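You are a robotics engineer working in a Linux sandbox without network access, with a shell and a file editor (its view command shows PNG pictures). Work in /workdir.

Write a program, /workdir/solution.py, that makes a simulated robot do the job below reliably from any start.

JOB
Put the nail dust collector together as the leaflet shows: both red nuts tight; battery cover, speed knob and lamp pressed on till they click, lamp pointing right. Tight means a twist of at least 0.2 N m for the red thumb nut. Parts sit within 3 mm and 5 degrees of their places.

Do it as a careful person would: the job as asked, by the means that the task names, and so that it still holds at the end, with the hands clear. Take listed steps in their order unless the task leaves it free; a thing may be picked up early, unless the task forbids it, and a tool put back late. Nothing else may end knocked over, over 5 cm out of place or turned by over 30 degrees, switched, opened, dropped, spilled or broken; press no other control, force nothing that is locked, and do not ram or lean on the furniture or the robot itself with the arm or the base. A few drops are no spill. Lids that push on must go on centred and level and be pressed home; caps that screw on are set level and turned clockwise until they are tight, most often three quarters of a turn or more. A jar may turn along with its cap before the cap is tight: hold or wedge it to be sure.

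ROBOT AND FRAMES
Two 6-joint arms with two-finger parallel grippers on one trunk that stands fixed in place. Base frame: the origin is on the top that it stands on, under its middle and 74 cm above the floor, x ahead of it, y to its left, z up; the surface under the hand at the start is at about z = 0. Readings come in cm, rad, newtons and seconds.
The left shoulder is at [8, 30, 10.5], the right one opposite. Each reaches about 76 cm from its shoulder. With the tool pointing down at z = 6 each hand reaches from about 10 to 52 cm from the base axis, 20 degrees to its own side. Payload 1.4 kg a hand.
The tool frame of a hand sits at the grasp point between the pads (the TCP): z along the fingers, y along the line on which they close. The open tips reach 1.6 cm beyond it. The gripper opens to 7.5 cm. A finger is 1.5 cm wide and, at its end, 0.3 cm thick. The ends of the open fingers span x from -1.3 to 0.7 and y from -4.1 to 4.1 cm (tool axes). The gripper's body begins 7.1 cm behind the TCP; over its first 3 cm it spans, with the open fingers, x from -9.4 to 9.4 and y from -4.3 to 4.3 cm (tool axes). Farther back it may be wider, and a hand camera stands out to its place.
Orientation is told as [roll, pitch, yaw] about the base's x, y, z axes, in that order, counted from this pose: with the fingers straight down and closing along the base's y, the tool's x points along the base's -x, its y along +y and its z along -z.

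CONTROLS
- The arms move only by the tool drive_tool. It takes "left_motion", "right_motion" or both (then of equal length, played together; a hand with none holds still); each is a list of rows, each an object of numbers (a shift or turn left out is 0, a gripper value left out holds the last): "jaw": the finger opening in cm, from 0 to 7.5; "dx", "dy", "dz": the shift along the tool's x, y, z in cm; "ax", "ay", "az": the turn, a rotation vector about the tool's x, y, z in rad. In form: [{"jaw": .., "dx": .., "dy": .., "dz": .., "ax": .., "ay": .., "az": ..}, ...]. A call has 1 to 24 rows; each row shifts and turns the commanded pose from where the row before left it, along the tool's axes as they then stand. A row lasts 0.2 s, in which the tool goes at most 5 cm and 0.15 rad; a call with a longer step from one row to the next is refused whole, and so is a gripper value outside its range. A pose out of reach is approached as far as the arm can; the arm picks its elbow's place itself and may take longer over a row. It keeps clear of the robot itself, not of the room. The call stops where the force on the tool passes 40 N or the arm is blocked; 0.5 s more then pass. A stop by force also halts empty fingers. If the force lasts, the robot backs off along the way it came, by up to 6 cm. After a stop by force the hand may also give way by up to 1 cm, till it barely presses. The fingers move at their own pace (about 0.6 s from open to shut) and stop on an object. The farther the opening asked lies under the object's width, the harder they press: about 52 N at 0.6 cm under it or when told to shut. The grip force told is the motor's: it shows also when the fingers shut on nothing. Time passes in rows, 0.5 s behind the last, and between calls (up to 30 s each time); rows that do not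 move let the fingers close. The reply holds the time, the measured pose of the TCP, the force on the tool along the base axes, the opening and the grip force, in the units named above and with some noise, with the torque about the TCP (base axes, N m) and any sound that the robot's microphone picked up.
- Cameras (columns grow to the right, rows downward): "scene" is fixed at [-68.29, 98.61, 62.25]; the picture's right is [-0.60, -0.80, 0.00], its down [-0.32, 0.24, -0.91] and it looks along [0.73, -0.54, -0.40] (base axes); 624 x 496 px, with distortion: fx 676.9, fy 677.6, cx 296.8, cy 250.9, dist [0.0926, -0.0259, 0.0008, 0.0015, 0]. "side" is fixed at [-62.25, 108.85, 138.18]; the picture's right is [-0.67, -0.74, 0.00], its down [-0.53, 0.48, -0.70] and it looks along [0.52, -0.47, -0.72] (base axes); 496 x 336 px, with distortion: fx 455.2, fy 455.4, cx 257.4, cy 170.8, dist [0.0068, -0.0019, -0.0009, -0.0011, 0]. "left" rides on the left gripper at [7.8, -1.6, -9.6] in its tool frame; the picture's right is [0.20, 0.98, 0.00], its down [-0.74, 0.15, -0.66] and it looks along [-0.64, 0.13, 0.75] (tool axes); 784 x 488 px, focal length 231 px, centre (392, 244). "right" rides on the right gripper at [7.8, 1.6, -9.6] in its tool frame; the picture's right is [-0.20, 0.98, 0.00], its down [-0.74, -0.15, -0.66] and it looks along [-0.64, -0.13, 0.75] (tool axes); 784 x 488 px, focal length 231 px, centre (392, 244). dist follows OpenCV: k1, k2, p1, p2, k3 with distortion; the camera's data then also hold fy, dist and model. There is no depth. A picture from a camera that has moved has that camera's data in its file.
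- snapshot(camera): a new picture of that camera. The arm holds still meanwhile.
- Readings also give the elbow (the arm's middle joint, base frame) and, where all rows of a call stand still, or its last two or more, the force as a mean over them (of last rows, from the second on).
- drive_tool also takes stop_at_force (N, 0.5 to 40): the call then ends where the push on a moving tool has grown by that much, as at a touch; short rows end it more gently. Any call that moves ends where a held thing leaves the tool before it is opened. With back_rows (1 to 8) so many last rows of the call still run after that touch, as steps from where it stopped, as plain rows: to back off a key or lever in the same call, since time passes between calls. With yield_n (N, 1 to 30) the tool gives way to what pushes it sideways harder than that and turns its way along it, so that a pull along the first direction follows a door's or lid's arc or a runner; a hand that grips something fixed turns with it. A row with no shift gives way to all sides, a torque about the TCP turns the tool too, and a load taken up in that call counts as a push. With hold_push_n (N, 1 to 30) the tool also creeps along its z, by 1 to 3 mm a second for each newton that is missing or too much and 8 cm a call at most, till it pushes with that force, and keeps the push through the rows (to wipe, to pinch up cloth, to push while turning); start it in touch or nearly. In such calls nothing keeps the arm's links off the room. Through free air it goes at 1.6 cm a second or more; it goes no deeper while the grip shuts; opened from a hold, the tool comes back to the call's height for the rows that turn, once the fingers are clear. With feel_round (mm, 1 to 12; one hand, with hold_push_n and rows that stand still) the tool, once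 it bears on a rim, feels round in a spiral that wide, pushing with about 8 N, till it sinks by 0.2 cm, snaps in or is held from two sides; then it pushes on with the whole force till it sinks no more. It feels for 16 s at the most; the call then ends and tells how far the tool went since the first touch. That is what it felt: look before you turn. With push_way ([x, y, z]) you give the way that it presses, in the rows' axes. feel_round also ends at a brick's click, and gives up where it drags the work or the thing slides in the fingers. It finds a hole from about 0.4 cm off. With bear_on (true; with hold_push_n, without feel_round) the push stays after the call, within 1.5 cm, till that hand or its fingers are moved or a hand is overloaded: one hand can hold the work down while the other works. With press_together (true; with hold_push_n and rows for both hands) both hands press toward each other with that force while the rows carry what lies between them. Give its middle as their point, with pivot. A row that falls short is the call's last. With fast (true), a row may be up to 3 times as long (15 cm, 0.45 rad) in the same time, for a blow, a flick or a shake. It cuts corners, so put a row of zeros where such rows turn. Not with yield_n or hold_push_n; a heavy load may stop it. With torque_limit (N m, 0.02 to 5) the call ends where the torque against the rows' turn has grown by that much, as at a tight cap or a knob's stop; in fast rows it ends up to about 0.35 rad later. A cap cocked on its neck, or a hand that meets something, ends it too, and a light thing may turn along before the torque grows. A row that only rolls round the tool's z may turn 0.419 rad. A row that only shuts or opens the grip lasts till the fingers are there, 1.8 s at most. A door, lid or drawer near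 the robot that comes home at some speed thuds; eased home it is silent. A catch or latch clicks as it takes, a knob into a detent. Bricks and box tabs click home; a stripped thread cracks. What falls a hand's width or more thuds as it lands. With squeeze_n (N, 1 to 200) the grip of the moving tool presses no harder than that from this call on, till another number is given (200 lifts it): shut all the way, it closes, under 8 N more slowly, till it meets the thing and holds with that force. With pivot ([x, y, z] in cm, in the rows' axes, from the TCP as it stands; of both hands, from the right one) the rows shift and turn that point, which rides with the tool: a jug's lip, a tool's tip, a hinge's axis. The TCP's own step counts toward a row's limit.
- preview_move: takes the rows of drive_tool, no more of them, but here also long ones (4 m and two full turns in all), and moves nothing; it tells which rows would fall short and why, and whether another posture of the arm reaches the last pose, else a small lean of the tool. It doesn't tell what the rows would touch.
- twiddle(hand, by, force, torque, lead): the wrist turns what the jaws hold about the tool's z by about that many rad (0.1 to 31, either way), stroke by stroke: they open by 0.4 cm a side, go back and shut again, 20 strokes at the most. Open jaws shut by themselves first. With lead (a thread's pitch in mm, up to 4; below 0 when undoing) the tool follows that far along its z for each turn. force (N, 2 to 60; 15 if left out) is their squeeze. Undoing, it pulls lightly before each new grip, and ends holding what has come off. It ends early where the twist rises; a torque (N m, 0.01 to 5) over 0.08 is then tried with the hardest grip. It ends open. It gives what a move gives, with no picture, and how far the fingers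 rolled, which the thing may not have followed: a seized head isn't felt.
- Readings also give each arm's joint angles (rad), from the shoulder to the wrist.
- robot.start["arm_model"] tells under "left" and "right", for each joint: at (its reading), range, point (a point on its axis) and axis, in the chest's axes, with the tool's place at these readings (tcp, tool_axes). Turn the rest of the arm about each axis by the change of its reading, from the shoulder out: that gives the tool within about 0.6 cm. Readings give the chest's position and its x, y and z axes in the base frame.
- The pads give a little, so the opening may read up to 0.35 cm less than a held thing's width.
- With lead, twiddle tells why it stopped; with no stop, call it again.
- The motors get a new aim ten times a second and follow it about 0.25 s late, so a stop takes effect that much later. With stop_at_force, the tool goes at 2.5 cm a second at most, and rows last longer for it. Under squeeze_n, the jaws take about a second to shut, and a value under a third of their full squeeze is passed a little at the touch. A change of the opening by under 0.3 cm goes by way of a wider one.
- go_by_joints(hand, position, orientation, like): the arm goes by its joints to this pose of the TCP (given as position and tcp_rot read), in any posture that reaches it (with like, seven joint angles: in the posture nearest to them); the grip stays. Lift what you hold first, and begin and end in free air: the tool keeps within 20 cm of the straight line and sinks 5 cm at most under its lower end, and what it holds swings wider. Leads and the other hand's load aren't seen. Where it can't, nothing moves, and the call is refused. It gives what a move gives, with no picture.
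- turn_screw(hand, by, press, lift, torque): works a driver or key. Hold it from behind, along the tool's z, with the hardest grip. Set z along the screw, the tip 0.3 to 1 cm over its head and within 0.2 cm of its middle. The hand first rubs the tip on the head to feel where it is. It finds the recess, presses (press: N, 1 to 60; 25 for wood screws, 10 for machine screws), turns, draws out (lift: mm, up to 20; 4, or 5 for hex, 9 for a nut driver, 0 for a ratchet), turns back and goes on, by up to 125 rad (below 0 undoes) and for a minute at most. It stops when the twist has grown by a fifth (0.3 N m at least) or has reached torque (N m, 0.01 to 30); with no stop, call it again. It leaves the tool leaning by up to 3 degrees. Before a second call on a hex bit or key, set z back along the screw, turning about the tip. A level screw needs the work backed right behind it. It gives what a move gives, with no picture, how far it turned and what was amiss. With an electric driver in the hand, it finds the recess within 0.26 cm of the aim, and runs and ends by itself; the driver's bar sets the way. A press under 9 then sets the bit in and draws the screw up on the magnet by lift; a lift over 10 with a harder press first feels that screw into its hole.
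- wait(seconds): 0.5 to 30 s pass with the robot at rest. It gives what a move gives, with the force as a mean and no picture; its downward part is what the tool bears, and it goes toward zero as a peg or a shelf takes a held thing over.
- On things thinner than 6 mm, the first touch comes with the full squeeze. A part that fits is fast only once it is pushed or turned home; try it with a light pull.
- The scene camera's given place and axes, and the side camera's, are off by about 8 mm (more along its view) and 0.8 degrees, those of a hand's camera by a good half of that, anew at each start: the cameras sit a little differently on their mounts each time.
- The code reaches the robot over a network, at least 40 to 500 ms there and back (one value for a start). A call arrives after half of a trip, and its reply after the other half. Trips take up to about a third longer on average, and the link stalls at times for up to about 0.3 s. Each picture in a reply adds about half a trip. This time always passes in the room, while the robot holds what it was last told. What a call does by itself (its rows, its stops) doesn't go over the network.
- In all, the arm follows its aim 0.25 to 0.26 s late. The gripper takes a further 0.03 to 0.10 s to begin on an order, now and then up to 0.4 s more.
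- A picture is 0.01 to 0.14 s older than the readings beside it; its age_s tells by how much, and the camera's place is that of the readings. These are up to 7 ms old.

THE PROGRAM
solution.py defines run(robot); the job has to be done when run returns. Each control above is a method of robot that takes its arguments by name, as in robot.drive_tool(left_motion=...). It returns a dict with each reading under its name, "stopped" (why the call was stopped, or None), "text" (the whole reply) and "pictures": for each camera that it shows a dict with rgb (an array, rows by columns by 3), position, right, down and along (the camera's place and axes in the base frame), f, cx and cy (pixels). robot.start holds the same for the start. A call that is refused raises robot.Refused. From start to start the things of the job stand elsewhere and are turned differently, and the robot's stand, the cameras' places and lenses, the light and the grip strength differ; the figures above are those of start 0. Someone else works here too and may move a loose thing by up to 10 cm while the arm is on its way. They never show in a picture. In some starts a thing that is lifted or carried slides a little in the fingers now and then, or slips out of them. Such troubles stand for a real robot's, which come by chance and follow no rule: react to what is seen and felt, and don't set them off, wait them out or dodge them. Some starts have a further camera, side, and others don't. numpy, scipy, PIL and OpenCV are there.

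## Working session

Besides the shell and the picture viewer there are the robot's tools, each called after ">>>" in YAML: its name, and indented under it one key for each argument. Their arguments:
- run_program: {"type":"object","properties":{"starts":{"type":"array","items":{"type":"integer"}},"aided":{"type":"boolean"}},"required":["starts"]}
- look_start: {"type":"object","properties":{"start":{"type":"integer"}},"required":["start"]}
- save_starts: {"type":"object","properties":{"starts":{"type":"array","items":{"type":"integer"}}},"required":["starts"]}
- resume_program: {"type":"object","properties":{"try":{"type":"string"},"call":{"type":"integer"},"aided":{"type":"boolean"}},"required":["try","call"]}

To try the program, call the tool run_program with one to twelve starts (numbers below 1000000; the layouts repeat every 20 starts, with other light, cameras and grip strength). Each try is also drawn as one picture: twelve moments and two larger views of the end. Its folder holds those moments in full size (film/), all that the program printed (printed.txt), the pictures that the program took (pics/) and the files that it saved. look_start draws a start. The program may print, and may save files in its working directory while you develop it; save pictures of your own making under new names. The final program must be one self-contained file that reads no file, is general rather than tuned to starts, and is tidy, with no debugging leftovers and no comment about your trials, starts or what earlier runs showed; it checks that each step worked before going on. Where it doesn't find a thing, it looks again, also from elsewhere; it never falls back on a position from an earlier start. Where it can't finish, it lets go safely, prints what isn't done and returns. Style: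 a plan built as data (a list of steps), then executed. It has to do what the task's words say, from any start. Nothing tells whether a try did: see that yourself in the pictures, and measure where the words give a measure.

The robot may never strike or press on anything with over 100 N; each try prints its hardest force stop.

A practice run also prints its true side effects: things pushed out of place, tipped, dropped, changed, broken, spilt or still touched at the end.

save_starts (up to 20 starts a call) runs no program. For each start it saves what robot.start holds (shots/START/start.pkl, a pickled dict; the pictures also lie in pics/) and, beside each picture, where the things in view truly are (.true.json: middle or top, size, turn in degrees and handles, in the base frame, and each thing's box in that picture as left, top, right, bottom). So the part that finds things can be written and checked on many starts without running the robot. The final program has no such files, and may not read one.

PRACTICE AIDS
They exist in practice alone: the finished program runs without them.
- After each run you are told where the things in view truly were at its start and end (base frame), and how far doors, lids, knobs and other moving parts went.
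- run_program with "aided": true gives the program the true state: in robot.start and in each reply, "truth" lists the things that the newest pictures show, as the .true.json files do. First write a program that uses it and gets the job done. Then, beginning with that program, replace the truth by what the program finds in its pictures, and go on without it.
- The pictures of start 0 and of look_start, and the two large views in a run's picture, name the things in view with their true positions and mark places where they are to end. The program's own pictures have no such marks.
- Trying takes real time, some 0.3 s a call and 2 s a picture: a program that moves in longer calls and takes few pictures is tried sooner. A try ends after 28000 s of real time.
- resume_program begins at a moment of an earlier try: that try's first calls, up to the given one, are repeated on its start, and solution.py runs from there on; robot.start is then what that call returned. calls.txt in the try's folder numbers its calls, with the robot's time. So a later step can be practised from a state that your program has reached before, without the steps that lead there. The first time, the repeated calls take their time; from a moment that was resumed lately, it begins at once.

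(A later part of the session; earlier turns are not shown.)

```bash
cd /workdir && cat dev_rec.py x14.py x13.py p.sh tr.sh ed.py st.py; cat /tmp/w1/out.txt | grep -n '!!' | head -40; wc -l /tmp/w1/out.txt; nproc; ps aux | grep t7 | head
```

```text
import pickle as _pk, time as _tm, traceback as _tb, os as _os, sys as _sys, types as _ty
cv2.setNumThreads(1)
np.set_printoptions(precision=2,suppress=True,linewidth=220,floatmode='fixed',sign=' ')
_U=np.array([1,1,1,DEG,DEG,DEG])
class _P(_pk.Pickler):
    def persistent_id(s,o):
        if isinstance(o,Rec): return 'robot'
        if isinstance(o,(type,_ty.FunctionType)) and o.__module__==Rec.__module__ and globals().get(o.__name__) is o: return o.__name__
class _L(_pk.Unpickler):
    def persistent_load(s,k): return s.robot if k=='robot' else globals()[k]
def save_state(job,name):
    with open(name+'.pkl','wb') as f: _P(f).dump(job)
    print('STATE',name,'call',job.driver.robot.n)
def load_state(path,robot):
    l=_L(open(path,'rb'));l.robot=robot;job=l.load()
    for t in job.scene.things: t.__dict__.setdefault('found',t.local is not None);t.__dict__.setdefault('seated',t.carrier is job.housing)
    job.__dict__.setdefault('pressed',set());job.driver.__dict__.setdefault('clicks',[])
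    for a in job.arms: a.note(robot.start)
    if not robot.start.get('pictures') or len(robot.start['pictures'])<2: robot.start=dict(robot.start,pictures=_pk.load(open('/workdir/shots/0/start.pkl','rb'))['pictures'])
    for p in make_parts():
        q=job.parts[p.name];q.__dict__={**p.__dict__,**{k:v for k,v in q.__dict__.items() if k in('local','carrier','grip','seated','found')}}
    for a in job.arms: a.__dict__.setdefault('parked',posture(SIDES[a.hand]*.9,22,27,.2,0,0))
    job.housing.shape=housing_shape()
    return job
class Rec:
    """dev wrapper: records calls"""
    def __init__(s,robot): s._r=robot; s.start=robot.start; s.Refused=robot.Refused; s.n=0; s.truth=None; s.f=open('log.pkl','wb'); _pk.dump(s.start,s.f)
    def __getattr__(s,name):
        if name.startswith('_'): raise AttributeError(name)
        def f(**k):
            s.n+=1
            try: o=getattr(s._r,name)(**k)
            except s.Refused as e: _pk.dump((name,k,str(e)),s.f); print('REFUSED',e); raise
            _pk.dump((name,k,o if s.n<42 else {a:b for a,b in o.items() if a!='pictures'}),s.f);s.f.flush();s.truth=o.get('truth') or s.truth
            if name!='snapshot':
                h=k.get('hand') or ('left' if 'left_motion' in k else 'right')
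                std=('_position:','_tcp_rot:','_force:','_ft_torque:','_finger_gap:','_joint angles:','_elbow:','chest ','joints allow')
                extra=[l for l in o['text'].split('\n') if not l.startswith('t:') and not any(x in l for x in std)]
                print(f"  #{s.n} t{o['t']} {h[0]}",np.array(o[h+'_position']),'F',o[h+'_force'],o[h+'_ft_torque'],'g',o[h+'_finger_gap'],o[h+'_gripper_force'],{a:b for a,b in k.items() if 'motion' not in a} or '',o['stopped'] or '',extra or '')
            return o
        return f
_look=Job.look
def _dev_look(s,arm,*a,**k):
    before={t:t.pose for t in s.scene.known()}
    pic=s.driver.picture
    keep=[]
    s.driver.picture=lambda arm:(keep.append(pic(arm)),keep[-1])[1]
    err=None
    try: r=_look(s,arm,*a,**k)
    except Trouble as e: err=e
    finally: del s.driver.picture
    n=s.driver.robot.n;v=keep[-1]
    print(f' look #{n}','nudge',v.nudge/_U,'|'.join(f" {t.name.split()[-1]} {x.match:.2f}/{x.tint:.2f}/{x.length:.0f}"+(str(to_twist(inv(before[t])@t.pose)/_U) if t in before and t.local is not None and (t.carrier is arm or norm((before[t]-t.pose)[:3,3])>.05) else '') for t,x in s.scene.last.items() if x))
    with open('looks.pkl','ab') as f: _pk.dump(dict(n=n,f=v.focal,balls=v.balls,hand=arm.hand,camera=v.camera,tool=v.tool,joints=v.joints,play=v.play,gap=arm.gap,poses={t.name:t.pose for t in s.scene.known()},held=[t.name for t in s.scene.known() if t.carrier is arm],jpg=cv2.imencode('.png',v.rgb[:,:,::-1])[1],truth=s.driver.robot.truth),f)
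    if err: raise err
    return r
Job.look=_dev_look
def true_rel(job,name):
    T=job.driver.robot.truth or []
    print('  TRUE',[(t['name'],t['centre'],t['yaw'],t['tilt'],t['foot_top_z'],{k:v for k,v in t.items() if k not in('name','centre','yaw','tilt','foot_top_z','size','box')} or '') for t in T if name.split()[-1] in t['name'] or 'housing' in t['name']])
def off(job,part):
    rel=inv(job.housing.pose@part.seat)@part.pose@part.twins
    tw=to_twist(rel);return tw[norm(tw[:,3:]).argmin()]
def true_off(job,part):
    T=job.driver.robot.truth or []
    key={'battery':'battery pack'}.get(part.name,part.name.split()[-1])
    H=[t for t in T if 'housing' in t['name']];P=[t for t in T if key in t['name']]
    if not P or part.local is None or not hasattr(part,'seat'): return ''
    p=min(P,key=lambda t:norm(np.array(t['centre'])-part.pose[:3,3]))
    if not H: return f"{p['centre']} tilt {p['tilt']}"
    h=H[0];d=turn(Z,-h['yaw']*DEG)[:2,:2]@(np.array(p['centre'])-h['centre'])[:2]-part.seat[:2,3]-[1.66*(key=='lamp'),0]
    return f"T{d} z{p['foot_top_z'][0]-part.seat[2,3]:.2f} yaw{wrap(p['yaw']-h['yaw'],360):.0f} tilt{p['tilt']}"
def DEV(job,part,*a): print('   >',part.name,*a,true_off(job,part))
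def dev_steps(job,ks,stop=False):
    res=[]
    for k in ks:
        print('=== STEP',k,describe(PLAN[k]),'cpu',round(_tm.process_time()));save_state(job,f's{k}')
        try: ok=perform(job,PLAN[k])
        except Exception as e: _tb.print_exc(file=_sys.stdout);ok=False
        if not ok:
            res.append(describe(PLAN[k]));print('=== FAILED',k);save_state(job,f'fail{k}')
            if stop: break
            try: job.recover(None);job.withdraw()
            except Exception as e: _tb.print_exc(file=_sys.stdout);break
    save_state(job,'end');print(' '*2500);print('FAILED' if res else 'ALL OK',res)
ATTEMPTS=3
def run(robot):
    R=Rec(robot);job=Job(R)
    dev_steps(job,range(len(PLAN)))
ATTEMPTS=2
def run(robot):
    R=Rec(robot);job=load_state('/workdir/runs/026_start10/s12.pkl',R);R.n=248
    for p in job.scene.carried(job.housing): job.scene.unsettle(p,spread(.1,1))
    dev_steps(job,[11,12,13,14])
#!/bin/bash
# p.sh run start
cat /workdir/runs/$(printf %03d $1)_start$2/printed.txt | sed -E "s/'(left|right)_mean[^']*'(, )?//g; s/'stops so far[^']*'(, )?//; s/'head pan[^']*'(, )?//; s/\[\]//; s/ +/ /g" | cut -c1-${W:-260}
#!/bin/bash
# tr.sh run : troubles
for d in runs/$(printf %03d $1)_start*; do s=${d##*start}; echo "--- $s"; W=400 bash p.sh $1 $s | awk '/^ #/{n=$1} /^(place|press on|tighten|survey|withdraw|inspect|check)[a-z ]*:|Error|Trouble:/{print n, substr($0,1,130)} /heard/&&!/heard: snap/{print n, substr($0,index($0,"heard"),60)}' | awk '{k=$0; sub(/^[^ ]* /,"",k); if(k==p){printf " +"} else {printf "\n%s",$0}; p=k}' | tail -n +2; echo; done
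def sub(f,a,b):
    import glob
    f=glob.glob(f'/workdir/src/{f}_*.py')[0] if len(f)==1 else f
    s=open(f).read();assert s.count(a)==1,(f,a,s.count(a));open(f,'w').write(s.replace(a,b))
def cut(f,a,b,new):
    import glob
    f=glob.glob(f'/workdir/src/{f}_*.py')[0] if len(f)==1 else f
    s=open(f).read();i=s.index(a);j=s.index(b,i+1) if b else len(s);open(f,'w').write(s[:i]+new+s[j:])
import glob,pickle,sys,os
_src=''.join(open(f).read() for f in sorted(glob.glob('/workdir/src/*.py')))+open('/workdir/dev_rec.py').read()
open('/workdir/_st.py','w').write(_src)
exec(compile(_src,'/workdir/_st.py','exec'))
def state(run,start,name):
    l=_L(open(f'/workdir/runs/{run:03d}_start{start}/{name}.pkl','rb'));l.robot=None;return l.load()
def stream(run,s):
    f=open(f'/workdir/runs/{run:03d}_start{s}/log.pkl','rb');L=[]
    while True:
        try:L.append(pickle.load(f))
        except EOFError: return L
10:4 43 fan l0 0.7|nut r39/-11(10)~l0 0.9 S198|nut l21 1.5 S66|fil l0 0.8|gri l14 1.2|bat r28 2.2|cov r28 2.0 P0|kno r0~l14 1.4 P0|res l0 1.5|lam  !!NOPICK INF|bru l21 1.4
30 /tmp/w1/out.txt
2
agent     6475  0.0  0.1   5260  4116 ?        S    15:30   0:00 sh -c for e in 1 2; do ERR=$e python t7.py $(seq 0 19); done
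agent     6881  0.0  0.0   4320  2644 ?        S    15:37   0:00 grep t7
```

View /workdir/start0/pics/000_side.png

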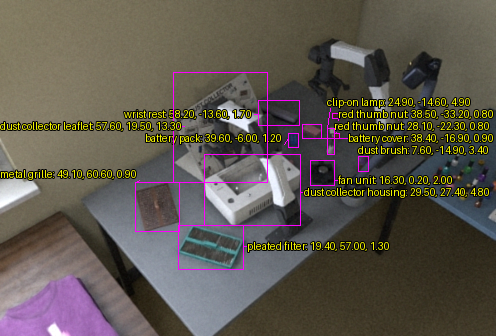

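```bash
cd /workdir && grep -h -i "reach" runs/028_start*/printed.txt | cut -c1-520 | head -12; echo; cat /tmp/w1/out.txt | cut -c1-250
```

```text
place second nut: a pose is out of the right arm's reach
    self.reach(arm, part, grip, roll)
  File "solution.py", line 1512, in reach
  #511 t1109.3 r [ 42.59 -19.96  15.77] F [-1.8, -1.0, -1.1] [-0.02, -0.01, -0.02] g 4.49 0.1   ['right hand out of reach, approached as far as the arm can: row 13 (row 13: the arm would meet the other arm; short by 2.1 cm and 0.052 rad)']
  #514 t1112.8 r [ 42.64 -19.83  15.80] F [-1.4, 0.1, -0.2] [-0.01, 0.02, 0.01] g 4.49 0.1   ['right hand out of reach, approached as far as the arm can: row 1 (row 1: the arm would meet the other arm; short by 1.6 cm and 0.035 rad)']
  #516 t1114.9 r [ 42.64 -19.85  15.80] F [-1.1, -0.3, -0.6] [0.01, 0.0, 0.0] g 4.49 0.1   ['right hand out of reach, approached as far as the arm can: row 1 (row 1: the arm would meet the other arm; short by 0.9 cm and 0.017 rad)']
  #518 t1117.3 r [ 42.65 -19.85  15.80] F [-0.7, 0.3, -0.7] [-0.01, -0.01, -0.01] g 4.49 0.1   ['right hand out of reach, approached as far as the arm can: row 1 (row 1: the arm would meet the other arm; short by 1.8 cm and 0.035 rad)']
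  #519 t1118.4 r [ 42.65 -19.85  15.80] F [-1.9, -0.9, -0.6] [0.01, 0.02, 0.0] g 4.49 0.0   ['right hand out of reach, approached as far as the arm can: row 1 (row 1: the arm would meet the other arm; short by 1.7 cm and 0.035 rad)']
  #520 t1119.6 r [ 42.65 -19.85  15.80] F [0.1, -0.3, 0.2] [0.0, 0.0, 0.02] g 4.49 0.1   ['right hand out of reach, approached as far as the arm can: row 1 (row 1: the arm would meet the other arm; short by 1.9 cm and 0.035 rad)']
  #521 t1120.7 r [ 42.65 -19.85  15.80] F [-0.6, -1.1, -1.3] [0.0, -0.01, -0.03] g 4.49 0.0   ['right hand out of reach, approached as far as the arm can: row 1 (row 1: the arm would meet the other arm; short by 1.9 cm and 0.035 rad)']
  #523 t1123.2 r [ 42.65 -19.84  15.80] F [2.2, 0.0, 0.7] [0.03, 0.02, 0.02] g 0.0 40.0   ['right hand out of reach, approached as far as the arm can: row 1 (row 1: the arm would meet the other arm; short by 0.6 cm and 0.0 rad)']
place wrist rest: the wrist rest or its seat is out of reach

  zero [array([ 1.17, -2.75,  0.08]), array([ 1.26,  1.74, -3.00])]
0 25 fan l0 0.7|nut r34 2.1 S126|nut l28 2.0 S126|fil l0 0.9|gri l21L 1.5|bat l14 1.7|cov r0~l0 1.4 P0|kno l0 1.4 P0|res r28(9)~l0 3.8|lam r21w-0 1.5 P0|bru l28 1.7
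  zero [array([ 1.17, -2.75,  0.08]), array([-2.50, -0.61,  0.42])]
1 21 fan l0 0.8|nut l0 0.9 S144|nut r39/21(10) 2.6 S108|fil l0 0.9|gri l21L 1.5|bat r0~l0 1.5|cov l21 1.7 P0|kno l7 1.3 P0|res r8(7)~l16 2.4|lam r14w-0~l8w-150 1.7 P8|bru r39 2.0
  zero [array([-2.50, -0.61,  0.42]), array([ 1.26,  1.74, -3.00])]
2 21 fan r0 0.7|nut r0 0.9 S174|nut r0 1.0 S102|fil l14 1.6|gri l21 1.6|bat r0 1.4|cov r0 1.3 P0|kno r7 1.3 P0|res r8/-16(7) 1.9|lam r8w-150 1.5 P0|bru r21 1.7
  zero [array([-2.03, -0.96, -1.83]), array([ 4.68,  0.52,  0.32])]
3 19 fan r0 1.1|nut r0 1.5 S84|nut r0 1.3 S174|fil l0 0.9|gri l0 1.2|bat r21 2.4|cov r28 2.1 P8|kno r21 1.6 P0|res r8 1.8|lam r16w105 2.5 P16|bru r14 1.6
  zero [array([ 1.73,  1.23, -2.14]), array([-2.03, -0.96, -1.83])]
4 43 fan l0 0.7|nut r39/-11(10)~l0 0.9 S198|nut l21 1.5 S66|fil l0 0.8|gri l14 1.2|bat r28 2.2|cov r28 2.0 P0|kno r0~l14 1.4 P0|res l0 1.5|lam  !!NOPICK INF|bru l21 1.4
  zero [array([ 1.47, -0.53, -0.58]), array([ 0.35, -0.42, -4.29])]
5 36 fan l0 0.7|nut r34~l0 0.9 S150|nut l7 1.2 S102|fil l0 0.8|gri l0 1.0|bat r0~l0 1.4|cov l7 1.3 P0|kno l7 1.3 P0|res r7~l8 1.9|lam r0w180~l8w-150 1.5 P0|bru l21 1.7
  zero [array([-1.66, -0.84, -0.77]), array([ 0.30,  0.60, -1.24])]
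6 21 fan l0 0.7|nut l0 0.9 S132|nut l0 1.0 S120|fil l0 0.9|gri l34L 1.9|bat l34 2.3|cov r0~l0 1.5 P0|kno l7 1.2 P0|res r0(7)~l0 2.7|lam r0w180~l8w-135 1.8 P8|bru r28 1.6
  zero [array([ 3.31,  0.67,  0.83]), array([ 0.35, -0.42, -4.29])]
7 26 fan l0 0.7|nut l34 2.0 S138|nut l0 1.0 S114|fil l0 0.9|gri l0 1.1|bat r32(7)~l0 1.5|cov l21 1.7 P0|kno l0 1.2 P0|res r32/-6(9)~l0 1.9|lam r8w-135~l8w-135 1.6 P0|bru l14 1.6
  zero [array([ 3.31,  0.67,  0.83]), array([ 0.40, -0.20, -3.11])]
8 25 fan l0 0.8|nut l0 0.9 S162|nut l0 1.0 S96|fil l0 0.8|gri l0 1.0|bat r0~l0 1.5|cov r0~l0 1.4 P0|kno r14 1.4 P0|res r39/-6(8)~l0 1.8|lam r14w-0~l0w180 1.5 P0|bru l21 1.6
  zero [array([ 4.68,  0.52,  0.32]), array([ 4.01, -0.72,  4.92])]
9 19 fan r0 0.9|nut l0 1.0 S162|nut r21 1.5 S96|fil l0 1.0|gri l21 1.6|bat r7 1.6|cov r7 1.4 P0|kno r14 1.4 P7|res r24 3.0|lam r16w-150 5.0 P0|bru r28 1.9
  zero [array([ 0.01, -2.18,  0.16]), array([ 1.47, -0.53, -0.58])]
10 15 fan r0 0.7|nut r0 1.0 S108|nut r0 0.9 S144|fil r14 1.4|gri l28 1.6|bat r0 1.6|cov r0 1.4 P0|kno r0 1.2 P0|res r28 2.5|lam r8w-135 2.1 P8|bru r34 2.0
  zero [array([-2.50, -0.61,  0.42]), array([ 0.40, -0.20, -3.11])]
11 19 fan r0 0.9|nut r0 1.3 S84|nut r0 1.0 S174|fil l21 1.6|gri l21 1.8|bat r34 2.6|cov r28 2.3 P7|kno r0 1.2 P0|res r21 2.1|lam r0w180~l34w30 2.0 P16|bru r14 1.4
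  zero [array([ 0.01, -2.18,  0.16]), array([ 0.19,  1.29, -0.01])]
12 16 fan r0 0.8|nut r21 1.5 S120|nut r0 0.9 S186|fil l0 1.1|gri l7L 1.3|bat r21 2.5|cov r16 2.1 P8|kno r0 1.2 P0|res r7 1.4|lam r24w90 3.0 P24|bru r14 1.7
  zero [array([-2.03, -0.96, -1.83]), array([ 4.68,  0.52,  0.32])]
13 62 fan r0 0.7|nut r0 1.0 S102|nut r39/16(14)~r0 0.9 S150|fil r0 0.9|gri l39 2.1|bat r0 1.7|cov r0 1.6 P0|kno r0 1.2 P0|res r34 2.6|lam r32w135(7)~l28w-0 2.0 P16|bru r14 1.6
  zero [array([-0.23,  0.59, -2.07]), array([ 4.68,  0.52,  0.32])]
14 20 fan l0 0.8|nut l0 1.0 S198|nut l0 0.9 S168|fil l0 0.8|gri l21 1.5|bat r0 1.9|cov r0 1.9 P0|kno l21 1.6 P0|res r21 1.7|lam r8w-135 1.6 P8|bru l21 2.3
  zero [array([-0.12,  0.86,  3.25]), array([ 0.89, -1.18,  0.50])]
15 22 fan r0 1.1|nut r0 1.5 S72|nut r0 1.4 S192|fil l0 0.9|gri l0 1.1|bat r21 2.1|cov r21 1.9 P8|kno r14 1.8 P0|res r14 2.1|lam r28w-0(7)~r16w120 2.0 P16|bru r14 1.5
  zero [array([ 1.73,  1.23, -2.14]), array([ 1.26,  1.74, -3.00])]
16 27 fan l0 0.7|nut l8 1.3 S144|nut l0 1.0 S108|fil l0 0.9|gri l0 1.1|bat r8~l0 1.5|cov r0~l0 1.3 P0|kno l0 1.3 P0|res r8/6(8)~l0 1.9|lam r8w135~l0w180 1.8 P0|bru l14 1.7
  zero [array([ 1.47, -0.53, -0.58]), array([ 0.19,  1.29, -0.01])]
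17 40 fan l0 0.8|nut r0~l0 1.0 S120|nut l0 1.0 S138|fil l0 0.9|gri l0 1.1|bat r16 2.4|cov r16 2.2 P7|kno l7 1.3 P0|res r39 2.3|lam r34w15 1.9 P0|bru r39~l7 1.5
  zero [array([ 1.26,  1.74, -3.00]), array([-1.12,  1.30, -6.09])]
18 23 fan r0 1.0|nut r0 1.3 S114|nut r0 1.2 S192|fil l0 1.1|gri l7 1.1|bat r14 2.3|cov r21 1.9 P14|kno r14 1.5 P0|res r24 2.2|lam r0w180~r16w120 2.2 P16|bru r14 1.5
  zero [array([ 1.17, -2.75,  0.08]), array([-1.99,  2.00, -1.02])]
19 22 fan r0 0.8|nut r34 2.3 S84|nut r0 0.9 S180|fil r7 1.0|gri l21L 1.6|bat r0 2.5|cov r14 2.1 P0|kno r0 1.3 P0|res r34/6 2.1|lam r24w90 2.8 P24|bru r21 2.3
  zero [array([-2.03, -0.96, -1.83]), array([-1.66, -0.84, -0.77])]
0 31 fan l0 0.7|nut r34 2.2 S126|nut r0~l0 1.0 S126|fil l0 1.0|gri l21L 1.5|bat l14 1.8|cov r0~l7 1.5 P0|kno l0 1.6 P0|res  !!NOPICK INF|lam r21w-0 1.7 P0|bru l28 1.7
  zero [array([ 0.19,  1.29, -0.01]), array([ 1.73,  1.23, -2.14])]
1 25 fan l0 0.8|nut l0 0.9 S144|nut r39 2.6 S108|fil l0 0.9|gri l8 1.3|bat r8~l0 1.5|cov l21 1.7 P0|kno l7 1.3 P0|res r7(7)~l8 2.4|lam r14w-0~l8w-150 1.7 P8|bru r39 1.9
  zero [array([ 1.17, -2.75,  0.08]), array([ 3.31,  0.67,  0.83])]
2 23 fan r0 0.8|nut r0 0.9 S174|nut r0 1.0 S102|fil l14 1.3|gri l14 1.6|bat r0 1.5|cov r0 1.3 P0|kno r7 1.3 P0|res r8/-11 2.1|lam r8w-150 1.6 P0|bru r21 1.7
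  zero [array([ 3.31,  0.67,  0.83]), array([-0.23,  0.59, -2.07])]
3 29 fan r0 1.1|nut r0 1.6 S84|nut r0 1.3 S174|fil l0L 1.0|gri l0 1.0|bat r28 2.2|cov r28 2.1 P7|kno r14 1.6 P0|res r16 1.9|lam r16w105 3.0 P16|bru r14 1.6
```

```bash
cd /workdir && for s in 40 43 46 47 48 49 52 44; do echo "== $s"; W=200 bash p.sh 28 $s | sed -n '/=== STEP 7/,/=== STEP 8/p' | grep -E '^ >' | tail -8; done
```

```text
== 40
 > grille ins [-0.07 -0.09 0.64 -0.33] [ 0.00 0.00] [ 0.04 0.05 0.18] 0.01 False T[-0.03 -0.14] z0.57 yaw0 tilt0
 > grille ins [-0.03 -0.04 0.47 -0.28] [ 0.00 0.00] [ 0.08 0.10 0.37] 0.01 False T[-0.03 -0.14] z0.37 yaw0 tilt1
 > grille ins [-0.04 -0.05 0.35 -0.11] [ 0.00 0.00] [ 0.10 0.13 0.52] 0.01 False T[-0.03 -0.14] z0.07 yaw0 tilt2
 > grille ins [-0.03 -0.10 0.30 -0.30] [ 0.00 0.00] [ 0.12 0.15 0.58] 0.01 True T[-0.03 -0.14] z-0.03 yaw0 tilt3
 > grille ins [ 0.02 0.06 0.09 0.20] [ 0.00 0.00] [ 0.14 0.21 0.74] 0.01 False T[ 0.05 0.07] z-0.03 yaw1 tilt1
 > grille ins [ 0.01 0.00 -0.03 0.19] [ 0.00 0.00] [ 0.13 0.18 0.63] 0.01 False T[ 0.06 -0.03] z-0.03 yaw1 tilt0
 > grille ins [ 0.02 -0.01 -0.04 0.18] [ 0.00 0.00] [ 0.13 0.18 0.63] 0.01 True T[ 0.06 -0.03] z-0.03 yaw1 tilt0
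 > grille JUDGE [-0.04 -0.07 -0.05 -0.96 0.79 -0.39] 0.21 True T[ 0.06 -0.03] z-0.03 yaw1 tilt0
== 43
 > grille ins [-0.06 0.18 0.75 -0.24] [ 0.00 0.00] [-0.08 -0.09 0.32] -0.04 False T[ 0.05 0.27] z0.67 yaw-180 tilt0
 > grille ins [ 0.00 0.18 0.55 -0.13] [ 0.00 0.00] [-0.05 -0.19 0.45] -0.04 False T[ 0.15 0.28] z0.57 yaw-180 tilt0
 > grille ins [ 0.00 0.21 0.53 -0.42] [ 0.00 0.00] [-0.05 -0.29 0.52] -0.04 True T[ 0.05 0.27] z0.47 yaw-180 tilt1
 > grille ins [-0.07 -0.09 0.36 0.19] [ 0.00 0.00] [-0.06 -0.41 0.75] -0.04 False T[ 0.07 -0.03] z0.37 yaw-179 tilt0
 > grille ins [-0.09 -0.09 0.10 0.18] [ 0.00 0.00] [-0.02 -0.36 0.65] -0.04 False T[ 0.07 -0.03] z0.07 yaw-179 tilt0
 > grille ins [ 0.06 0.01 -0.03 -0.01] [ 0.00 0.00] [ 0.03 -0.31 0.55] -0.04 False T[ 0.07 -0.03] z-0.03 yaw-179 tilt0
 > grille ins [ 0.05 0.00 -0.05 0.04] [ 0.00 0.00] [ 0.03 -0.31 0.55] -0.04 True T[ 0.07 -0.03] z-0.03 yaw-179 tilt0
 > grille JUDGE [ 0.02 0.06 -0.00 -0.74 1.07 0.81] 0.28 True T[ 0.07 0.07] z-0.03 yaw-179 tilt0
== 46
== 47
 > grille PICK left 8 0 0.86 T[-36.14 15.75] z-7.93 yaw-114 tilt0
 > grille ins [-0.05 -0.09 0.49 -0.08] [ 0.00 0.00] [ 0.00 0.00 0.00] 0.1 False T[-0.06 -0.03] z0.27 yaw179 tilt1
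 > grille ins [ 0.09 0.01 0.05 -0.26] [ 0.00 0.00] [ 0.03 0.05 0.04] 0.1 False T[ 0.04 0.08] z-0.03 yaw179 tilt1
 > grille ins [ 0.09 0.03 -0.07 -0.27] [ 0.00 0.00] [-0.02 0.05 0.19] 0.1 True T[ 0.14 0.08] z-0.03 yaw179 tilt0
 > grille JUDGE [ 0.10 0.06 -0.02 0.55 0.05 -0.12] 0.05 True T[ 0.14 0.08] z-0.03 yaw179 tilt0
== 48
 > grille ins [ 0.01 -0.09 0.78 0.20] [ 0.00 0.00] [ 0.00 0.00 0.00] 0.1 False T[ 0.02 -0.13] z0.77 yaw-180 tilt0
 > grille ins [ 0.02 -0.02 0.43 0.20] [ 0.00 0.00] [-0.01 0.05 -0.11] 0.1 False T[ 0.03 -0.03] z0.37 yaw-179 tilt1
 > grille ins [ 0.01 0.10 0.04 0.20] [ 0.00 0.00] [-0.02 0.06 -0.22] 0.1 False T[ 0.03 0.07] z-0.03 yaw-179 tilt1
 > grille ins [-0.00 0.11 -0.12 0.14] [ 0.00 0.00] [-0.02 0.01 -0.32] 0.1 False T[-0.07 0.07] z-0.03 yaw-180 tilt0
 > grille ins [-0.04 -0.02 -0.10 -2.17] [ 0.00 0.00] [-0.02 0.01 -0.32] 0.1 True T[-0.07 0.07] z-0.03 yaw-180 tilt0
 > grille JUDGE [ 0.01 -0.01 -0.07 -3.35 4.23 -1.56] 1.09 False T[-0.07 0.07] z-0.03 yaw-180 tilt0
 > grille FOUND [ 0.07 0.04 0.05 0.42] [ 26.72 18.66 7.68] T[-0.07 0.07] z-0.03 yaw-180 tilt0
 > grille JUDGE [-0.02 -0.01 0.06 2.20 -0.17 0.11] 0.35 True T[-0.07 0.07] z-0.03 yaw-180 tilt0
== 49
 > grille PICK left 21 0 0.86 T[ 31.84 34.37] z-7.93 yaw177 tilt0
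 > grille ins [-0.08 -0.15 0.81 -0.45] [ 0.00 0.00] [ 0.00 0.00 0.00] 0.1 False T[-0.06 -0.24] z0.77 yaw-180 tilt1
 > grille ins [-0.06 -0.22 0.50 -0.24] [ 0.00 0.00] [ 0.05 0.08 0.25] 0.1 False T[-0.06 -0.24] z0.57 yaw-180 tilt0
 > grille ins [ 0.01 -0.21 0.47 -0.16] [ 0.00 0.00] [ 0.08 0.21 0.38] 0.1 True T[-0.06 -0.24] z0.37 yaw-180 tilt1
 > grille ins [-0.00 -0.11 0.44 0.22] [ 0.00 0.00] [ 0.07 0.32 0.47] 0.1 True T[-0.06 -0.24] z0.27 yaw-180 tilt1
 > grille ins [-0.03 0.08 0.11 0.11] [ 0.00 0.00] [ 0.07 0.38 0.35] 0.1 False T[-0.08 -0.04] z-0.03 yaw-180 tilt1
 > grille ins [ 0.01 0.05 0.03 0.07] [ 0.00 0.00] [ 0.09 0.34 0.29] 0.1 True T[-0.08 -0.04] z-0.03 yaw-180 tilt1
 > grille JUDGE [-0.09 0.10 0.14 -0.27 0.13 0.19] 0.19 True T[-0.08 -0.04] z-0.03 yaw-180 tilt0
== 52
 > grille PICK left 7 0 3.9 T[-37.36 -20.94] z-7.93 yaw-9 tilt0
== 44
```

```bash
cd /workdir && for s in 40 43 47 48 49; do echo "== $s"; W=200 bash p.sh 28 $s | sed -n '/=== STEP 11/,/=== STEP 12/p' | grep -E '^ >' | awk '/ ins /{a=b;b=c;c=$0;next} {if(c){print a;print b;print c;a=b=c=""};print}' | head -24; done; cat t21.py lk.py fitd.py
```

```text
== 40
 > wrist rest PICK right 28 0 4.74 T[-37.68 -39.94] z-8.54 yaw111 tilt0
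 > wrist rest RELAY inf 5.9379397324765755 T[-37.83 -39.45] z-7.74 yaw111 tilt1
 > wrist rest PICK left 0 0 4.74 T[-26.74 -11.04] z-8.54 yaw96 tilt0
 > wrist rest ins [-0.02 0.13 0.64 0.01] [ 0.00 0.00] [-0.29 0.10 -0.06] 0.25 False T[-0.06 0.11] z0.16 yaw0 tilt0
 > wrist rest ins [ 0.00 0.11 0.34 0.01] [ 0.00 0.00] [-0.28 0.03 -0.06] 0.25 False T[-0.06 0.11] z-0.04 yaw0 tilt0
 > wrist rest ins [-0.01 0.10 0.32 -0.10] [ 0.00 0.00] [-0.28 -0.03 -0.06] 0.25 True T[-0.06 0.11] z-0.04 yaw0 tilt0
 > wrist rest JUDGE [-0.08 0.13 0.54 -0.44 -0.76 -0.11] 0.7 False T[ 0.04 0.12] z-0.04 yaw0 tilt0
 > wrist rest FOUND [ 0.34 0.19 0.28 0.59] [ 22.87 28.28 8.22] T[ 0.04 0.12] z-0.04 yaw0 tilt0
 > wrist rest JUDGE [ 0.74 -0.04 -0.25 -2.16 0.23 -0.40] -0.13 False T[ 0.04 0.12] z-0.04 yaw0 tilt0
 > wrist rest PICK left 0 0 4.74 T[ 0.04 0.12] z-0.04 yaw0 tilt0
== 43
 > wrist rest PICK right 8 -6 4.74 T[-32.38 17.28] z-8.54 yaw-86 tilt0
 > wrist rest ins [ 0.07 0.06 0.55 -0.32] [ 0.08 -0.04] [ 0.31 -0.14 0.11] 0.13 True T[-0.11 0.19] z-0.04 yaw-179 tilt3
 > wrist rest ins [ 0.01 0.09 0.41 -0.50] [ 0.08 -0.04] [ 0.31 -0.20 0.29] 0.13 False T[-0.11 0.19] z-0.04 yaw-179 tilt3
 > wrist rest ins [ 0.11 0.09 0.35 -0.59] [ 0.08 -0.04] [ 0.35 -0.27 0.56] 0.13 True T[-0.11 0.19] z-0.04 yaw-179 tilt2
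 > wrist rest JUDGE [ 0.39 0.19 0.73 -0.63 0.45 0.11] 0.84 False T[-0.10 0.09] z-0.04 yaw-179 tilt0
 > wrist rest FOUND [ 0.21 0.21 0.19 0.67] [23.90 -1.71 8.50] T[-0.10 0.09] z-0.04 yaw-179 tilt0
 > wrist rest JUDGE [-0.05 0.02 -0.06 -0.66 0.07 0.09] -0.02 True T[-0.10 0.09] z-0.04 yaw-179 tilt0
== 47
 > wrist rest PICK right 24 -6 4.74 T[ 40.21 21.09] z-8.54 yaw173 tilt0
== 48
 > wrist rest PICK right 39 -6 4.74 T[ 37.10 21.66] z-8.54 yaw38 tilt0
 > wrist rest RELAY inf 4.709688562270651 T[ 37.26 21.05] z-7.44 yaw40 tilt1
 > wrist rest PICK left 0 0 4.74 T[ 27.26 -15.84] z-8.54 yaw86 tilt0
 > wrist rest ins [-0.09 -0.09 0.34 0.24] [ 0.00 0.00] [ 0.19 -0.08 -0.30] 0.1 False T[-0.10 0.10] z0.36 yaw-180 tilt0
 > wrist rest ins [ 0.04 -0.12 -0.08 0.06] [ 0.00 0.00] [ 0.24 -0.03 -0.44] 0.1 False T[-0.10 0.10] z-0.04 yaw-180 tilt1
 > wrist rest ins [ 0.03 -0.10 -0.10 0.02] [ 0.00 0.00] [ 0.24 -0.03 -0.44] 0.1 True T[-0.10 0.10] z-0.04 yaw-180 tilt0
 > wrist rest JUDGE [-0.02 -0.02 -0.10 -0.16 -0.26 0.02] -0.04 True T[-0.10 0.10] z-0.04 yaw-180 tilt0
== 49
 > wrist rest PICK right 24 0 4.74 T[ 28.27 -44.50] z-8.54 yaw-89 tilt0
 > wrist rest ins [ 0.14 -0.04 0.41 -0.42] [ 0.00 0.00] [-0.16 0.27 0.37] 0.1 False T[ 0.08 0.01] z0.26 yaw0 tilt1
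 > wrist rest ins [ 0.14 0.01 0.06 -0.09] [ 0.00 0.00] [-0.24 0.29 0.60] 0.1 False T[ 0.07 0.11] z-0.04 yaw0 tilt0
 > wrist rest ins [ 0.11 0.02 -0.02 -0.13] [ 0.00 0.00] [-0.32 0.28 0.65] 0.1 True T[ 0.07 0.11] z-0.04 yaw0 tilt0
 > wrist rest JUDGE [-0.01 0.03 -0.01 0.04 0.75 -0.05] 0.13 True T[ 0.08 0.01] z-0.04 yaw0 tilt0
from lk import *
P={p.name:p for p in make_parts()}
ims=[]
for a in sys.argv[1:]:
    s,n=map(int,a.split(':'));l={l['n']:l for l in looks(28,s)}[n]
    l['poses']={'housing':l['poses']['housing'],'wrist rest':l['poses']['housing']@P['wrist rest'].seat@shift(0,.1,0)}
    ims.append(render(l,3)[480:,750:1650])
cv2.imwrite('v/a.png',np.hstack(ims))
# usage: lk.py run start n[,n...] [zoom] [crop x0 y0 x1 y1]
from dev import *
def looks(run,start):
    f=open(f'/workdir/runs/{int(run):03d}_start{start}/looks.pkl','rb');L=[]
    while True:
        try:L.append(pickle.load(f))
        except EOFError: return L
def stream(run,start):
    f=open(f'/workdir/runs/{int(run):03d}_start{start}/log.pkl','rb');L=[]
    while True:
        try:L.append(pickle.load(f))
        except EOFError: return L
SH={p.name:p.shape for p in make_parts()};SH['housing']=housing_shape();SH['leaflet']=leaflet_shape()
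def render(l,k=1,overlay=True,gamma=.75):
    im=cv2.imdecode(l['jpg'],1);im=(255*(im/255.)**gamma).astype(np.uint8)
    im=cv2.resize(im,None,fx=k,fy=k,interpolation=cv2.INTER_CUBIC);f=l.get('f',230.6)
    if overlay:
      for n,P in l['poses'].items():
        sh=SH[n];T=inv(l['camera'])@P;p=apply(T,sh.points[sh.facing(inv(T)[:3,3])]);p=p[p[:,2]>1]
        for m,Q in l['poses'].items():
            if m!=n and len(p):
                into=inv(Q)@l['camera'];p=p[~SH[m].hides(into[:3,3],apply(into,p))]
        for u in p[:,:2]/p[:,2:]*f+[391.5,243.5]:
            if abs(u).max()<2000: cv2.circle(im,(int((u[0]+.5)*k),int((u[1]+.5)*k)),int(k>2),(0,255,0) if n not in l['held'] else (0,255,255),-1)
    return im[::-1,::-1].copy()
if __name__=='__main__':
    L={l['n']:l for l in looks(sys.argv[1],sys.argv[2])};ns=[int(x) for x in sys.argv[3].split(',')]
    k=float(sys.argv[4]) if len(sys.argv)>4 else 1;ims=[render(L[abs(n)],k,n>0) for n in ns]
    if len(sys.argv)>5:
        x0,y0,x1,y1=[int(float(x)*k) for x in sys.argv[5:9]];ims=[i[y0:y1,x0:x1] for i in ims]
    mont(ims,max(1,min(len(ims),1600//ims[0].shape[1])),'/workdir/v/a.png',labels=ns)
from lk import *
import re
class V(View):
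    def __init__(s,l):
        s.rgb=cv2.imdecode(l['jpg'],1)[:,:,::-1].copy();s.focal=l['f'];s.centre=np.array([391.5,243.5]);s.size=np.array([784,488]);s.balls=l['balls'];s.l=l
        s.arm=type('a',(),dict(mount=inv(l['tool'])@l['camera'],gap=l['gap']))();s.own_hand=hand_solids(l["gap"])
    tool=property(lambda s:s.l['tool'])
def fit(name,build,P,L,maxd,prior,iters=5,reach=(4,3,2.5,2.5,2.5),pri=.15):
    keys=list(P);x=np.array([P[k] for k in keys],float);x0=x.copy();items=[]
    for l in L:
        for n,pose in l['poses'].items():
            if n.split()[-1]!=name: continue
            T=inv(l['camera'])@pose
            if norm(T[:3,3])<maxd: items.append([V(l),T,np.zeros(6),[(SH[m],q) for m,q in l['poses'].items() if m!=n]])
    for it in range(iters):
        sh=build(**dict(zip(keys,x)));dP=[]
        for k in range(len(x)):
            for e in(1e-5,-1e-5):
                s2=build(**dict(zip(keys,x+e*np.eye(len(x))[k])))
                if len(s2.points)==len(sh.points):break
            dP.append((s2.points-sh.points)/e)
        dP=np.array(dP);N=np.eye(len(x))/pri**2;b=N@(x0-x);keep=[];ms=[]
        for I in items:
            v,T0,tw,bod=I;T=T0@from_twist(tw);i=sh.facing(inv(T)[:3,3]);i=i[~v.hides(apply(T,sh.points[i]),bod)]
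            if len(i)<25: continue
            px,nm,ln,sl=v.trace(sh,i,T);o,st=nearest_edges(cv2.GaussianBlur(v.tones(),(0,0),.7),px,nm,reach[it]);w=.4*ln*st/(1+(3*o/reach[it])**2)**2
            Jp=np.einsum('kpc,pc->pk',dP[:,i],sl[:,:3]);Aa=sl.T@(sl*w[:,None])+inv(prior);B=sl.T@(Jp*w[:,None]);g=sl.T@(w*o)-inv(prior)@tw
            N+=Jp.T@(Jp*w[:,None])-B.T@inv(Aa)@B;b+=Jp.T@(w*o)-B.T@inv(Aa)@g;keep.append((I,Aa,B,g));ms.append((np.average(st*(abs(o)<1),weights=ln),np.sqrt(np.average(o*o,weights=w))))
        dx=np.linalg.solve(N,b);x+=dx
        for I,Aa,B,g in keep: I[2]=I[2]+np.linalg.solve(Aa,g-B@dx)
        if it in(0,iters-1): print(name,len(keep),'match,rms',np.mean(ms,0),'tw',np.mean([k[0][2] for k in keep],0)[:3],np.std([k[0][2] for k in keep],0)[:3])
    print('  ',', '.join(f'{k}={v:.3f}'+(f'({s:.2f})' if s>.015 else '') for k,v,s in zip(keys,x,np.sqrt(np.diag(inv(N))))));return dict(zip(keys,x)),items
```

```bash
cd /workdir && W=330 bash p.sh 28 40 | sed -n '/=== STEP 11/,/=== STEP 12/p' | grep -E '^ look|^ >' | sed -E 's/nudge \[[^]]*\]//' | grep -oE '^ look #[0-9]+|rest [0-9./]+(\[[^]]*\])?|^ >.*' | tr '\n' ' ' | sed 's/ look/\nlook/g' | cut -c1-260 | head -50
```

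```text
 > wrist rest PICK right 28 0 4.74 T[-37.68 -39.94] z-8.54 yaw111 tilt0 
look #627 rest 0.92/0.91/406 
look #629 rest 0.91/0.76/586 
look #631 rest 0.91/0.61/724 
look #638 rest 0.88/0.67/699[ 0.01 0.08 0.01 0.47 -0.21 -0.07]  > wrist rest RELAY inf 5.9379397324765755 T[-37.83 -39.45] z-7.74 yaw111 tilt1 
look #640 rest 0.72/0.70/701[-0.08 0.07 0.04 -0.05 -0.14 0.19] 
look #645 rest 0.88/0.88/587[ 0.02 0.20 -0.00 0.00 -0.00 -0.02]  > wrist rest PICK left 0 0 4.74 T[-26.74 -11.04] z-8.54 yaw96 tilt0 
look #649 rest 0.93/0.66/470[-0.13 -0.01 0.00 0.00 -0.00 0.01] 
look #651 rest 0.91/0.64/663 
look #653 rest 0.84/0.55/740 
look #660 rest 0.93/0.50/582[ 0.05 -0.02 0.02 0.02 -0.08 0.34] 
look #662 rest 0.72/0.62/588[-0.06 -0.02 -0.17 -0.44 -0.40 -0.08] 
look #664 rest 0.68/0.70/605[ 0.07 -0.06 0.01 -0.00 0.87 0.17]  > wrist rest ins [ 0.00 -0.09 1.27 -0.01] [ 0.00 0.00] [ 0.00 0.00 0.00] 0.1 False T[-0.04 -0.09] z0.76 yaw0 tilt1 
look #667 rest 0.72/0.64/596[-0.06 -0.07 0.08 0.48 0.28 -0.04]  > wrist rest ins [ 0.26 -0.06 1.24 -0.01] [ 0.00 0.00] [-0.00 0.05 0.01] 0.01 True T[ 0.26 -0.05] z0.86 yaw0 tilt1  > wrist rest ins [ 0.26 -0.04 1.20 0.12] [ 0.00 0.00] [-0.15 0.08 0.01] 0.25 Tru
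look #675 rest 0.91/0.76/647[ 0.06 -0.04 0.23 0.26 0.10 -0.01]  > wrist rest JUDGE [-0.08 0.13 0.54 -0.44 -0.76 -0.11] 0.7 False T[ 0.04 0.12] z-0.04 yaw0 tilt0 
look #677 rest 0.94/0.84/139[-0.08 0.02 0.02 0.40 -0.15 -0.08] 
look #680 rest 0.78/0.67/231[-0.53 0.44 -0.61 5.83 -3.97 0.95] 
look #682 rest 0.83/0.75/396[ 0.01 -0.44 -0.15 -6.45 1.33 -0.44] 
look #685 rest 0.82/0.52/162[-0.12 0.03 -0.03 -0.08 1.47 -0.58]  > wrist rest FOUND [ 0.34 0.19 0.28 0.59] [ 22.87 28.28 8.22] T[ 0.04 0.12] z-0.04 yaw0 tilt0  > wrist rest JUDGE [ 0.74 -0.04 -0.25 -2.16 0.23 -0.40] -0.13 False T[ 0.04 0.12] z-0.04 yaw0 tilt0 
look #689 rest 0.75/0.86/467[-0.03 0.06 0.03 0.74 0.12 -0.03] 
look #691 rest 0.84/0.72/648[-0.23 0.06 0.05 -0.00 0.26 -0.09] 
look #693 rest 0.75/0.61/697 
look #698 rest 0.77/0.57/595[ 0.09 -0.03 -0.09 -0.10 -0.93 0.58] 
look #699 rest 0.83/0.61/612[ 0.02 -0.00 0.02 -0.03 0.14 0.08] 
look #701 rest 0.72/0.59/617[-0.01 0.04 0.00 0.02 -0.71 0.31]  > wrist rest ins [ 0.15 -0.05 1.04 -0.14] [ 0.00 0.00] [ 0.00 0.00 0.00] 0.1 False T[-0.77 0.24] z0.76 yaw0 tilt3  > wrist rest ins [-0.09 -0.16 0.79 -0.37] [ 0.00 0.00] [-0.08 0.03 0.08] 0.1 False
look #706 rest 0.80/0.61/625[ 0.03 -0.00 0.04 0.01 -0.14 -0.68]  > wrist rest ins [-0.11 -0.16 0.66 -0.75] [ 0.00 0.00] [ 0.05 0.20 0.40] 0.1 True T[-1.06 0.11] z0.86 yaw-1 tilt1  > wrist rest ins [ 0.02 0.18 0.68 0.20] [ 0.00 0.00] [ 0.12 0.29 0.81] 0.1 True 
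look #711 rest 0.83/0.59/624[ 0.09 -0.13 0.14 -0.14 -0.30 -0.26]  > wrist rest ins [-0.05 0.18 0.81 -0.31] [ 0.00 0.00] [ 0.02 0.06 0.21] 0.1 True T[-0.98 0.32] z0.76 yaw0 tilt2  > wrist rest ins [ 0.00 -0.12 0.80 0.18] [ 0.00 0.00] [ 0.05 -0.04 0.38] 0.1 True
look #716 rest 0.73/0.56/609[-0.06 0.19 -0.16 -0.12 0.31 0.30]  > wrist rest ins [ 0.12 -0.24 0.65 0.35] [ 0.08 0.00] [ 0.06 0.07 0.22] 0.1 True T[-0.76 0.14] z0.76 yaw0 tilt2  > wrist rest ins [ 0.20 0.05 0.66 -0.17] [ 0.08 0.00] [ 0.04 0.20 0.02] 0.1 True T[
look #721 rest 0.83/0.58/626[ 0.05 -0.08 0.06 0.25 -0.30 -0.18]  > wrist rest ins [-0.08 0.07 0.70 -0.15] [ 0.04 0.00] [-0.12 0.13 0.01] 0.1 True T[-0.98 0.32] z0.86 yaw0 tilt1  > wrist rest ins [-0.05 -0.05 0.71 -0.24] [ 0.04 0.00] [-0.05 0.09 0.09] 0.1 True 
look #726 rest 0.77/0.59/614[-0.02 0.01 0.00 -0.11 -0.06 0.11]  > wrist rest ins [ 0.01 -0.16 0.71 0.22] [ 0.08 -0.04] [-0.05 0.09 0.11] 0.1 True T[-0.86 0.13] z0.76 yaw0 tilt2  > wrist rest ins [-0.02 -0.08 0.69 -0.25] [ 0.08 -0.04] [-0.02 0.16 -0.01] 0.1 Tru
look #731 rest 0.81/0.59/616[ 0.03 0.01 -0.01 -0.04 -0.16 -0.03]  > wrist rest ins [-0.10 0.03 0.71 0.10] [-0.16 0.00] [ 0.05 0.13 0.37] 0.1 True T[-0.99 0.42] z0.86 yaw0 tilt1  > wrist rest ins [-0.15 0.06 0.73 0.08] [-0.16 -0.04] [ 0.02 0.12 0.31] 0.1 True T
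look #736 rest 0.72/0.61/671[ 0.12 -0.00 -0.02 -0.15 -0.21 -0.00]  > wrist rest ins [ 0.00 -0.03 0.70 -0.01] [ 0.08 -0.04] [ 0.07 0.10 0.19] 0.1 True T[-0.78 0.34] z0.86 yaw0 tilt2  > wrist rest ins [-0.10 -0.01 0.69 -0.12] [-0.20 0.00] [ 0.12 0.10 0.19] 0.1 T
look #741 rest 0.76/0.57/662[ 0.10 -0.01 -0.02 -0.02 0.03 0.10]  > wrist rest ins [-0.11 -0.01 0.67 0.48] [-0.16 0.16] [ 0.13 0.04 0.43] 0.1 True T[-0.78 0.34] z0.86 yaw1 tilt1  > wrist rest ins [-0.10 0.07 0.66 -0.11] [-0.16 0.16] [ 0.10 0.13 0.16] 0.1 True T
look #746 rest 0.79/0.61/653[ 0.06 0.04 -0.01 -0.12 0.04 0.02]  > wrist rest ins [-0.33 -0.03 0.66 0.13] [-0.24 -0.04] [ 0.03 0.04 0.21] 0.1 True T[-0.98 0.32] z0.86 yaw0 tilt2 
look #747 rest 0.78/0.63/659[ 0.05 -0.05 0.04 0.25 -0.13 -0.15] 
look #749 rest 0.73/0.66/667[-0.02 -0.01 -0.00 -0.43 -0.74 0.40]  > wrist rest ins [ 0.12 -0.08 1.08 0.18] [ 0.00 0.00] [ 0.00 0.00 0.00] 0.1 False T[-0.48 0.27] z0.96 yaw0 tilt2  > wrist rest ins [-0.08 -0.17 0.80 -0.32] [ 0.00 0.00] [-0.06 0.04 -0.10] 0.1 Fa
look #753 rest 0.81/0.68/659[ 0.09 -0.03 -0.00 0.07 -0.01 -0.39]  > wrist rest ins [-0.27 -0.20 0.70 -0.79] [ 0.00 0.00] [-0.02 0.13 0.08] 0.1 True T[-0.87 0.23] z0.86 yaw-1 tilt0  > wrist rest ins [-0.11 0.06 0.68 -0.18] [ 0.00 0.00] [ 0.12 0.25 0.51] 0.1 Tru
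look #758 rest 0.76/0.63/659[ 0.02 0.01 -0.02 0.28 0.00 -0.03]  > wrist rest ins [ 0.06 0.05 0.65 0.19] [ 0.00 -0.04] [ 0.13 0.11 0.42] 0.1 True T[-0.50 0.47] z0.86 yaw0 tilt1  > wrist rest ins [ 0.09 0.03 0.64 0.32] [ 0.00 -0.04] [ 0.10 0.06 0.32] 0.1 True T[
look #763 rest 0.76/0.65/666[ 0.07 0.02 -0.03 0.06 -0.19 0.03]  > wrist rest ins [-0.14 -0.03 0.62 -0.02] [-0.04 0.00] [ 0.09 0.10 0.35] 0.1 True T[-0.68 0.35] z0.86 yaw0 tilt1  > wrist rest ins [ 0.03 -0.01 0.61 0.05] [-0.04 0.00] [ 0.14 0.11 0.36] 0.1 True T
look #768 rest 0.78/0.65/652[-0.00 -0.04 0.04 -0.06 -0.09 -0.05]  > wrist rest ins [ 0.10 0.03 0.65 -0.08] [-0.04 0.00] [ 0.08 0.01 0.39] 0.1 True T[-0.39 0.38] z0.86 yaw0 tilt1  > wrist rest ins [-0.04 -0.10 0.66 0.13] [-0.04 0.00] [-0.00 -0.01 0.44] 0.1 True
look #773 rest 0.75/0.65/681[ 0.07 -0.01 -0.01 -0.12 -0.03 -0.04]  > wrist rest ins [-0.03 0.03 0.65 -0.17] [-0.04 0.04] [ 0.03 0.10 0.38] 0.1 True T[-0.49 0.37] z0.86 yaw0 tilt1  > wrist rest ins [ 0.14 -0.04 0.63 0.08] [ 0.12 -0.12] [ 0.03 0.10 0.48] 0.1 Tru
look #778 rest 0.76/0.62/654[-0.02 -0.03 0.02 -0.23 0.02 0.10]  > wrist rest ins [ 0.03 0.03 0.67 0.18] [ 0.08 -0.16] [-0.05 0.17 0.14] 0.1 True T[-0.39 0.38] z0.86 yaw1 tilt1  > wrist rest ins [ 0.06 -0.07 0.68 -0.23] [ 0.08 -0.16] [-0.02 0.06 0.04] 0.1 True 
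look #783 rest 0.75/0.61/660[ 0.08 0.04 -0.03 -0.17 -0.11 0.05]  > wrist rest ins [-0.12 0.17 0.63 0.21] [-0.08 0.16] [-0.04 0.19 0.35] 0.1 True T[-0.51 0.57] z0.86 yaw0 tilt0  > wrist rest ins [ 0.04 0.27 0.62 0.23] [ 0.00 0.20] [-0.01 0.19 0.24] 0.1 True T[-
look #788 rest 0.81/0.66/637[ 0.03 -0.02 -0.01 -0.24 -0.09 -0.08]  > wrist rest ins [-0.19 -0.15 0.62 0.22] [-0.16 -0.12] [-0.03 0.04 0.08] 0.1 True T[-0.57 0.26] z0.86 yaw0 tilt1  > wrist rest ins [-0.00 -0.03 0.62 -0.44] [ 0.16 0.12] [-0.01 0.05 -0.04] 0.1 T
look #795 rest 0.85/0.45/666[ 0.08 0.05 -0.02 -0.08 0.59 -0.01] 
look #800 rest 0.87/0.57/694[ 0.59 -0.22 -0.00 0.00 0.00 0.24] 
```

```bash
cd /workdir && python lk.py 28 40 -660,660,-664,664 2 190 200 590 488
```

```text
(no output)
```

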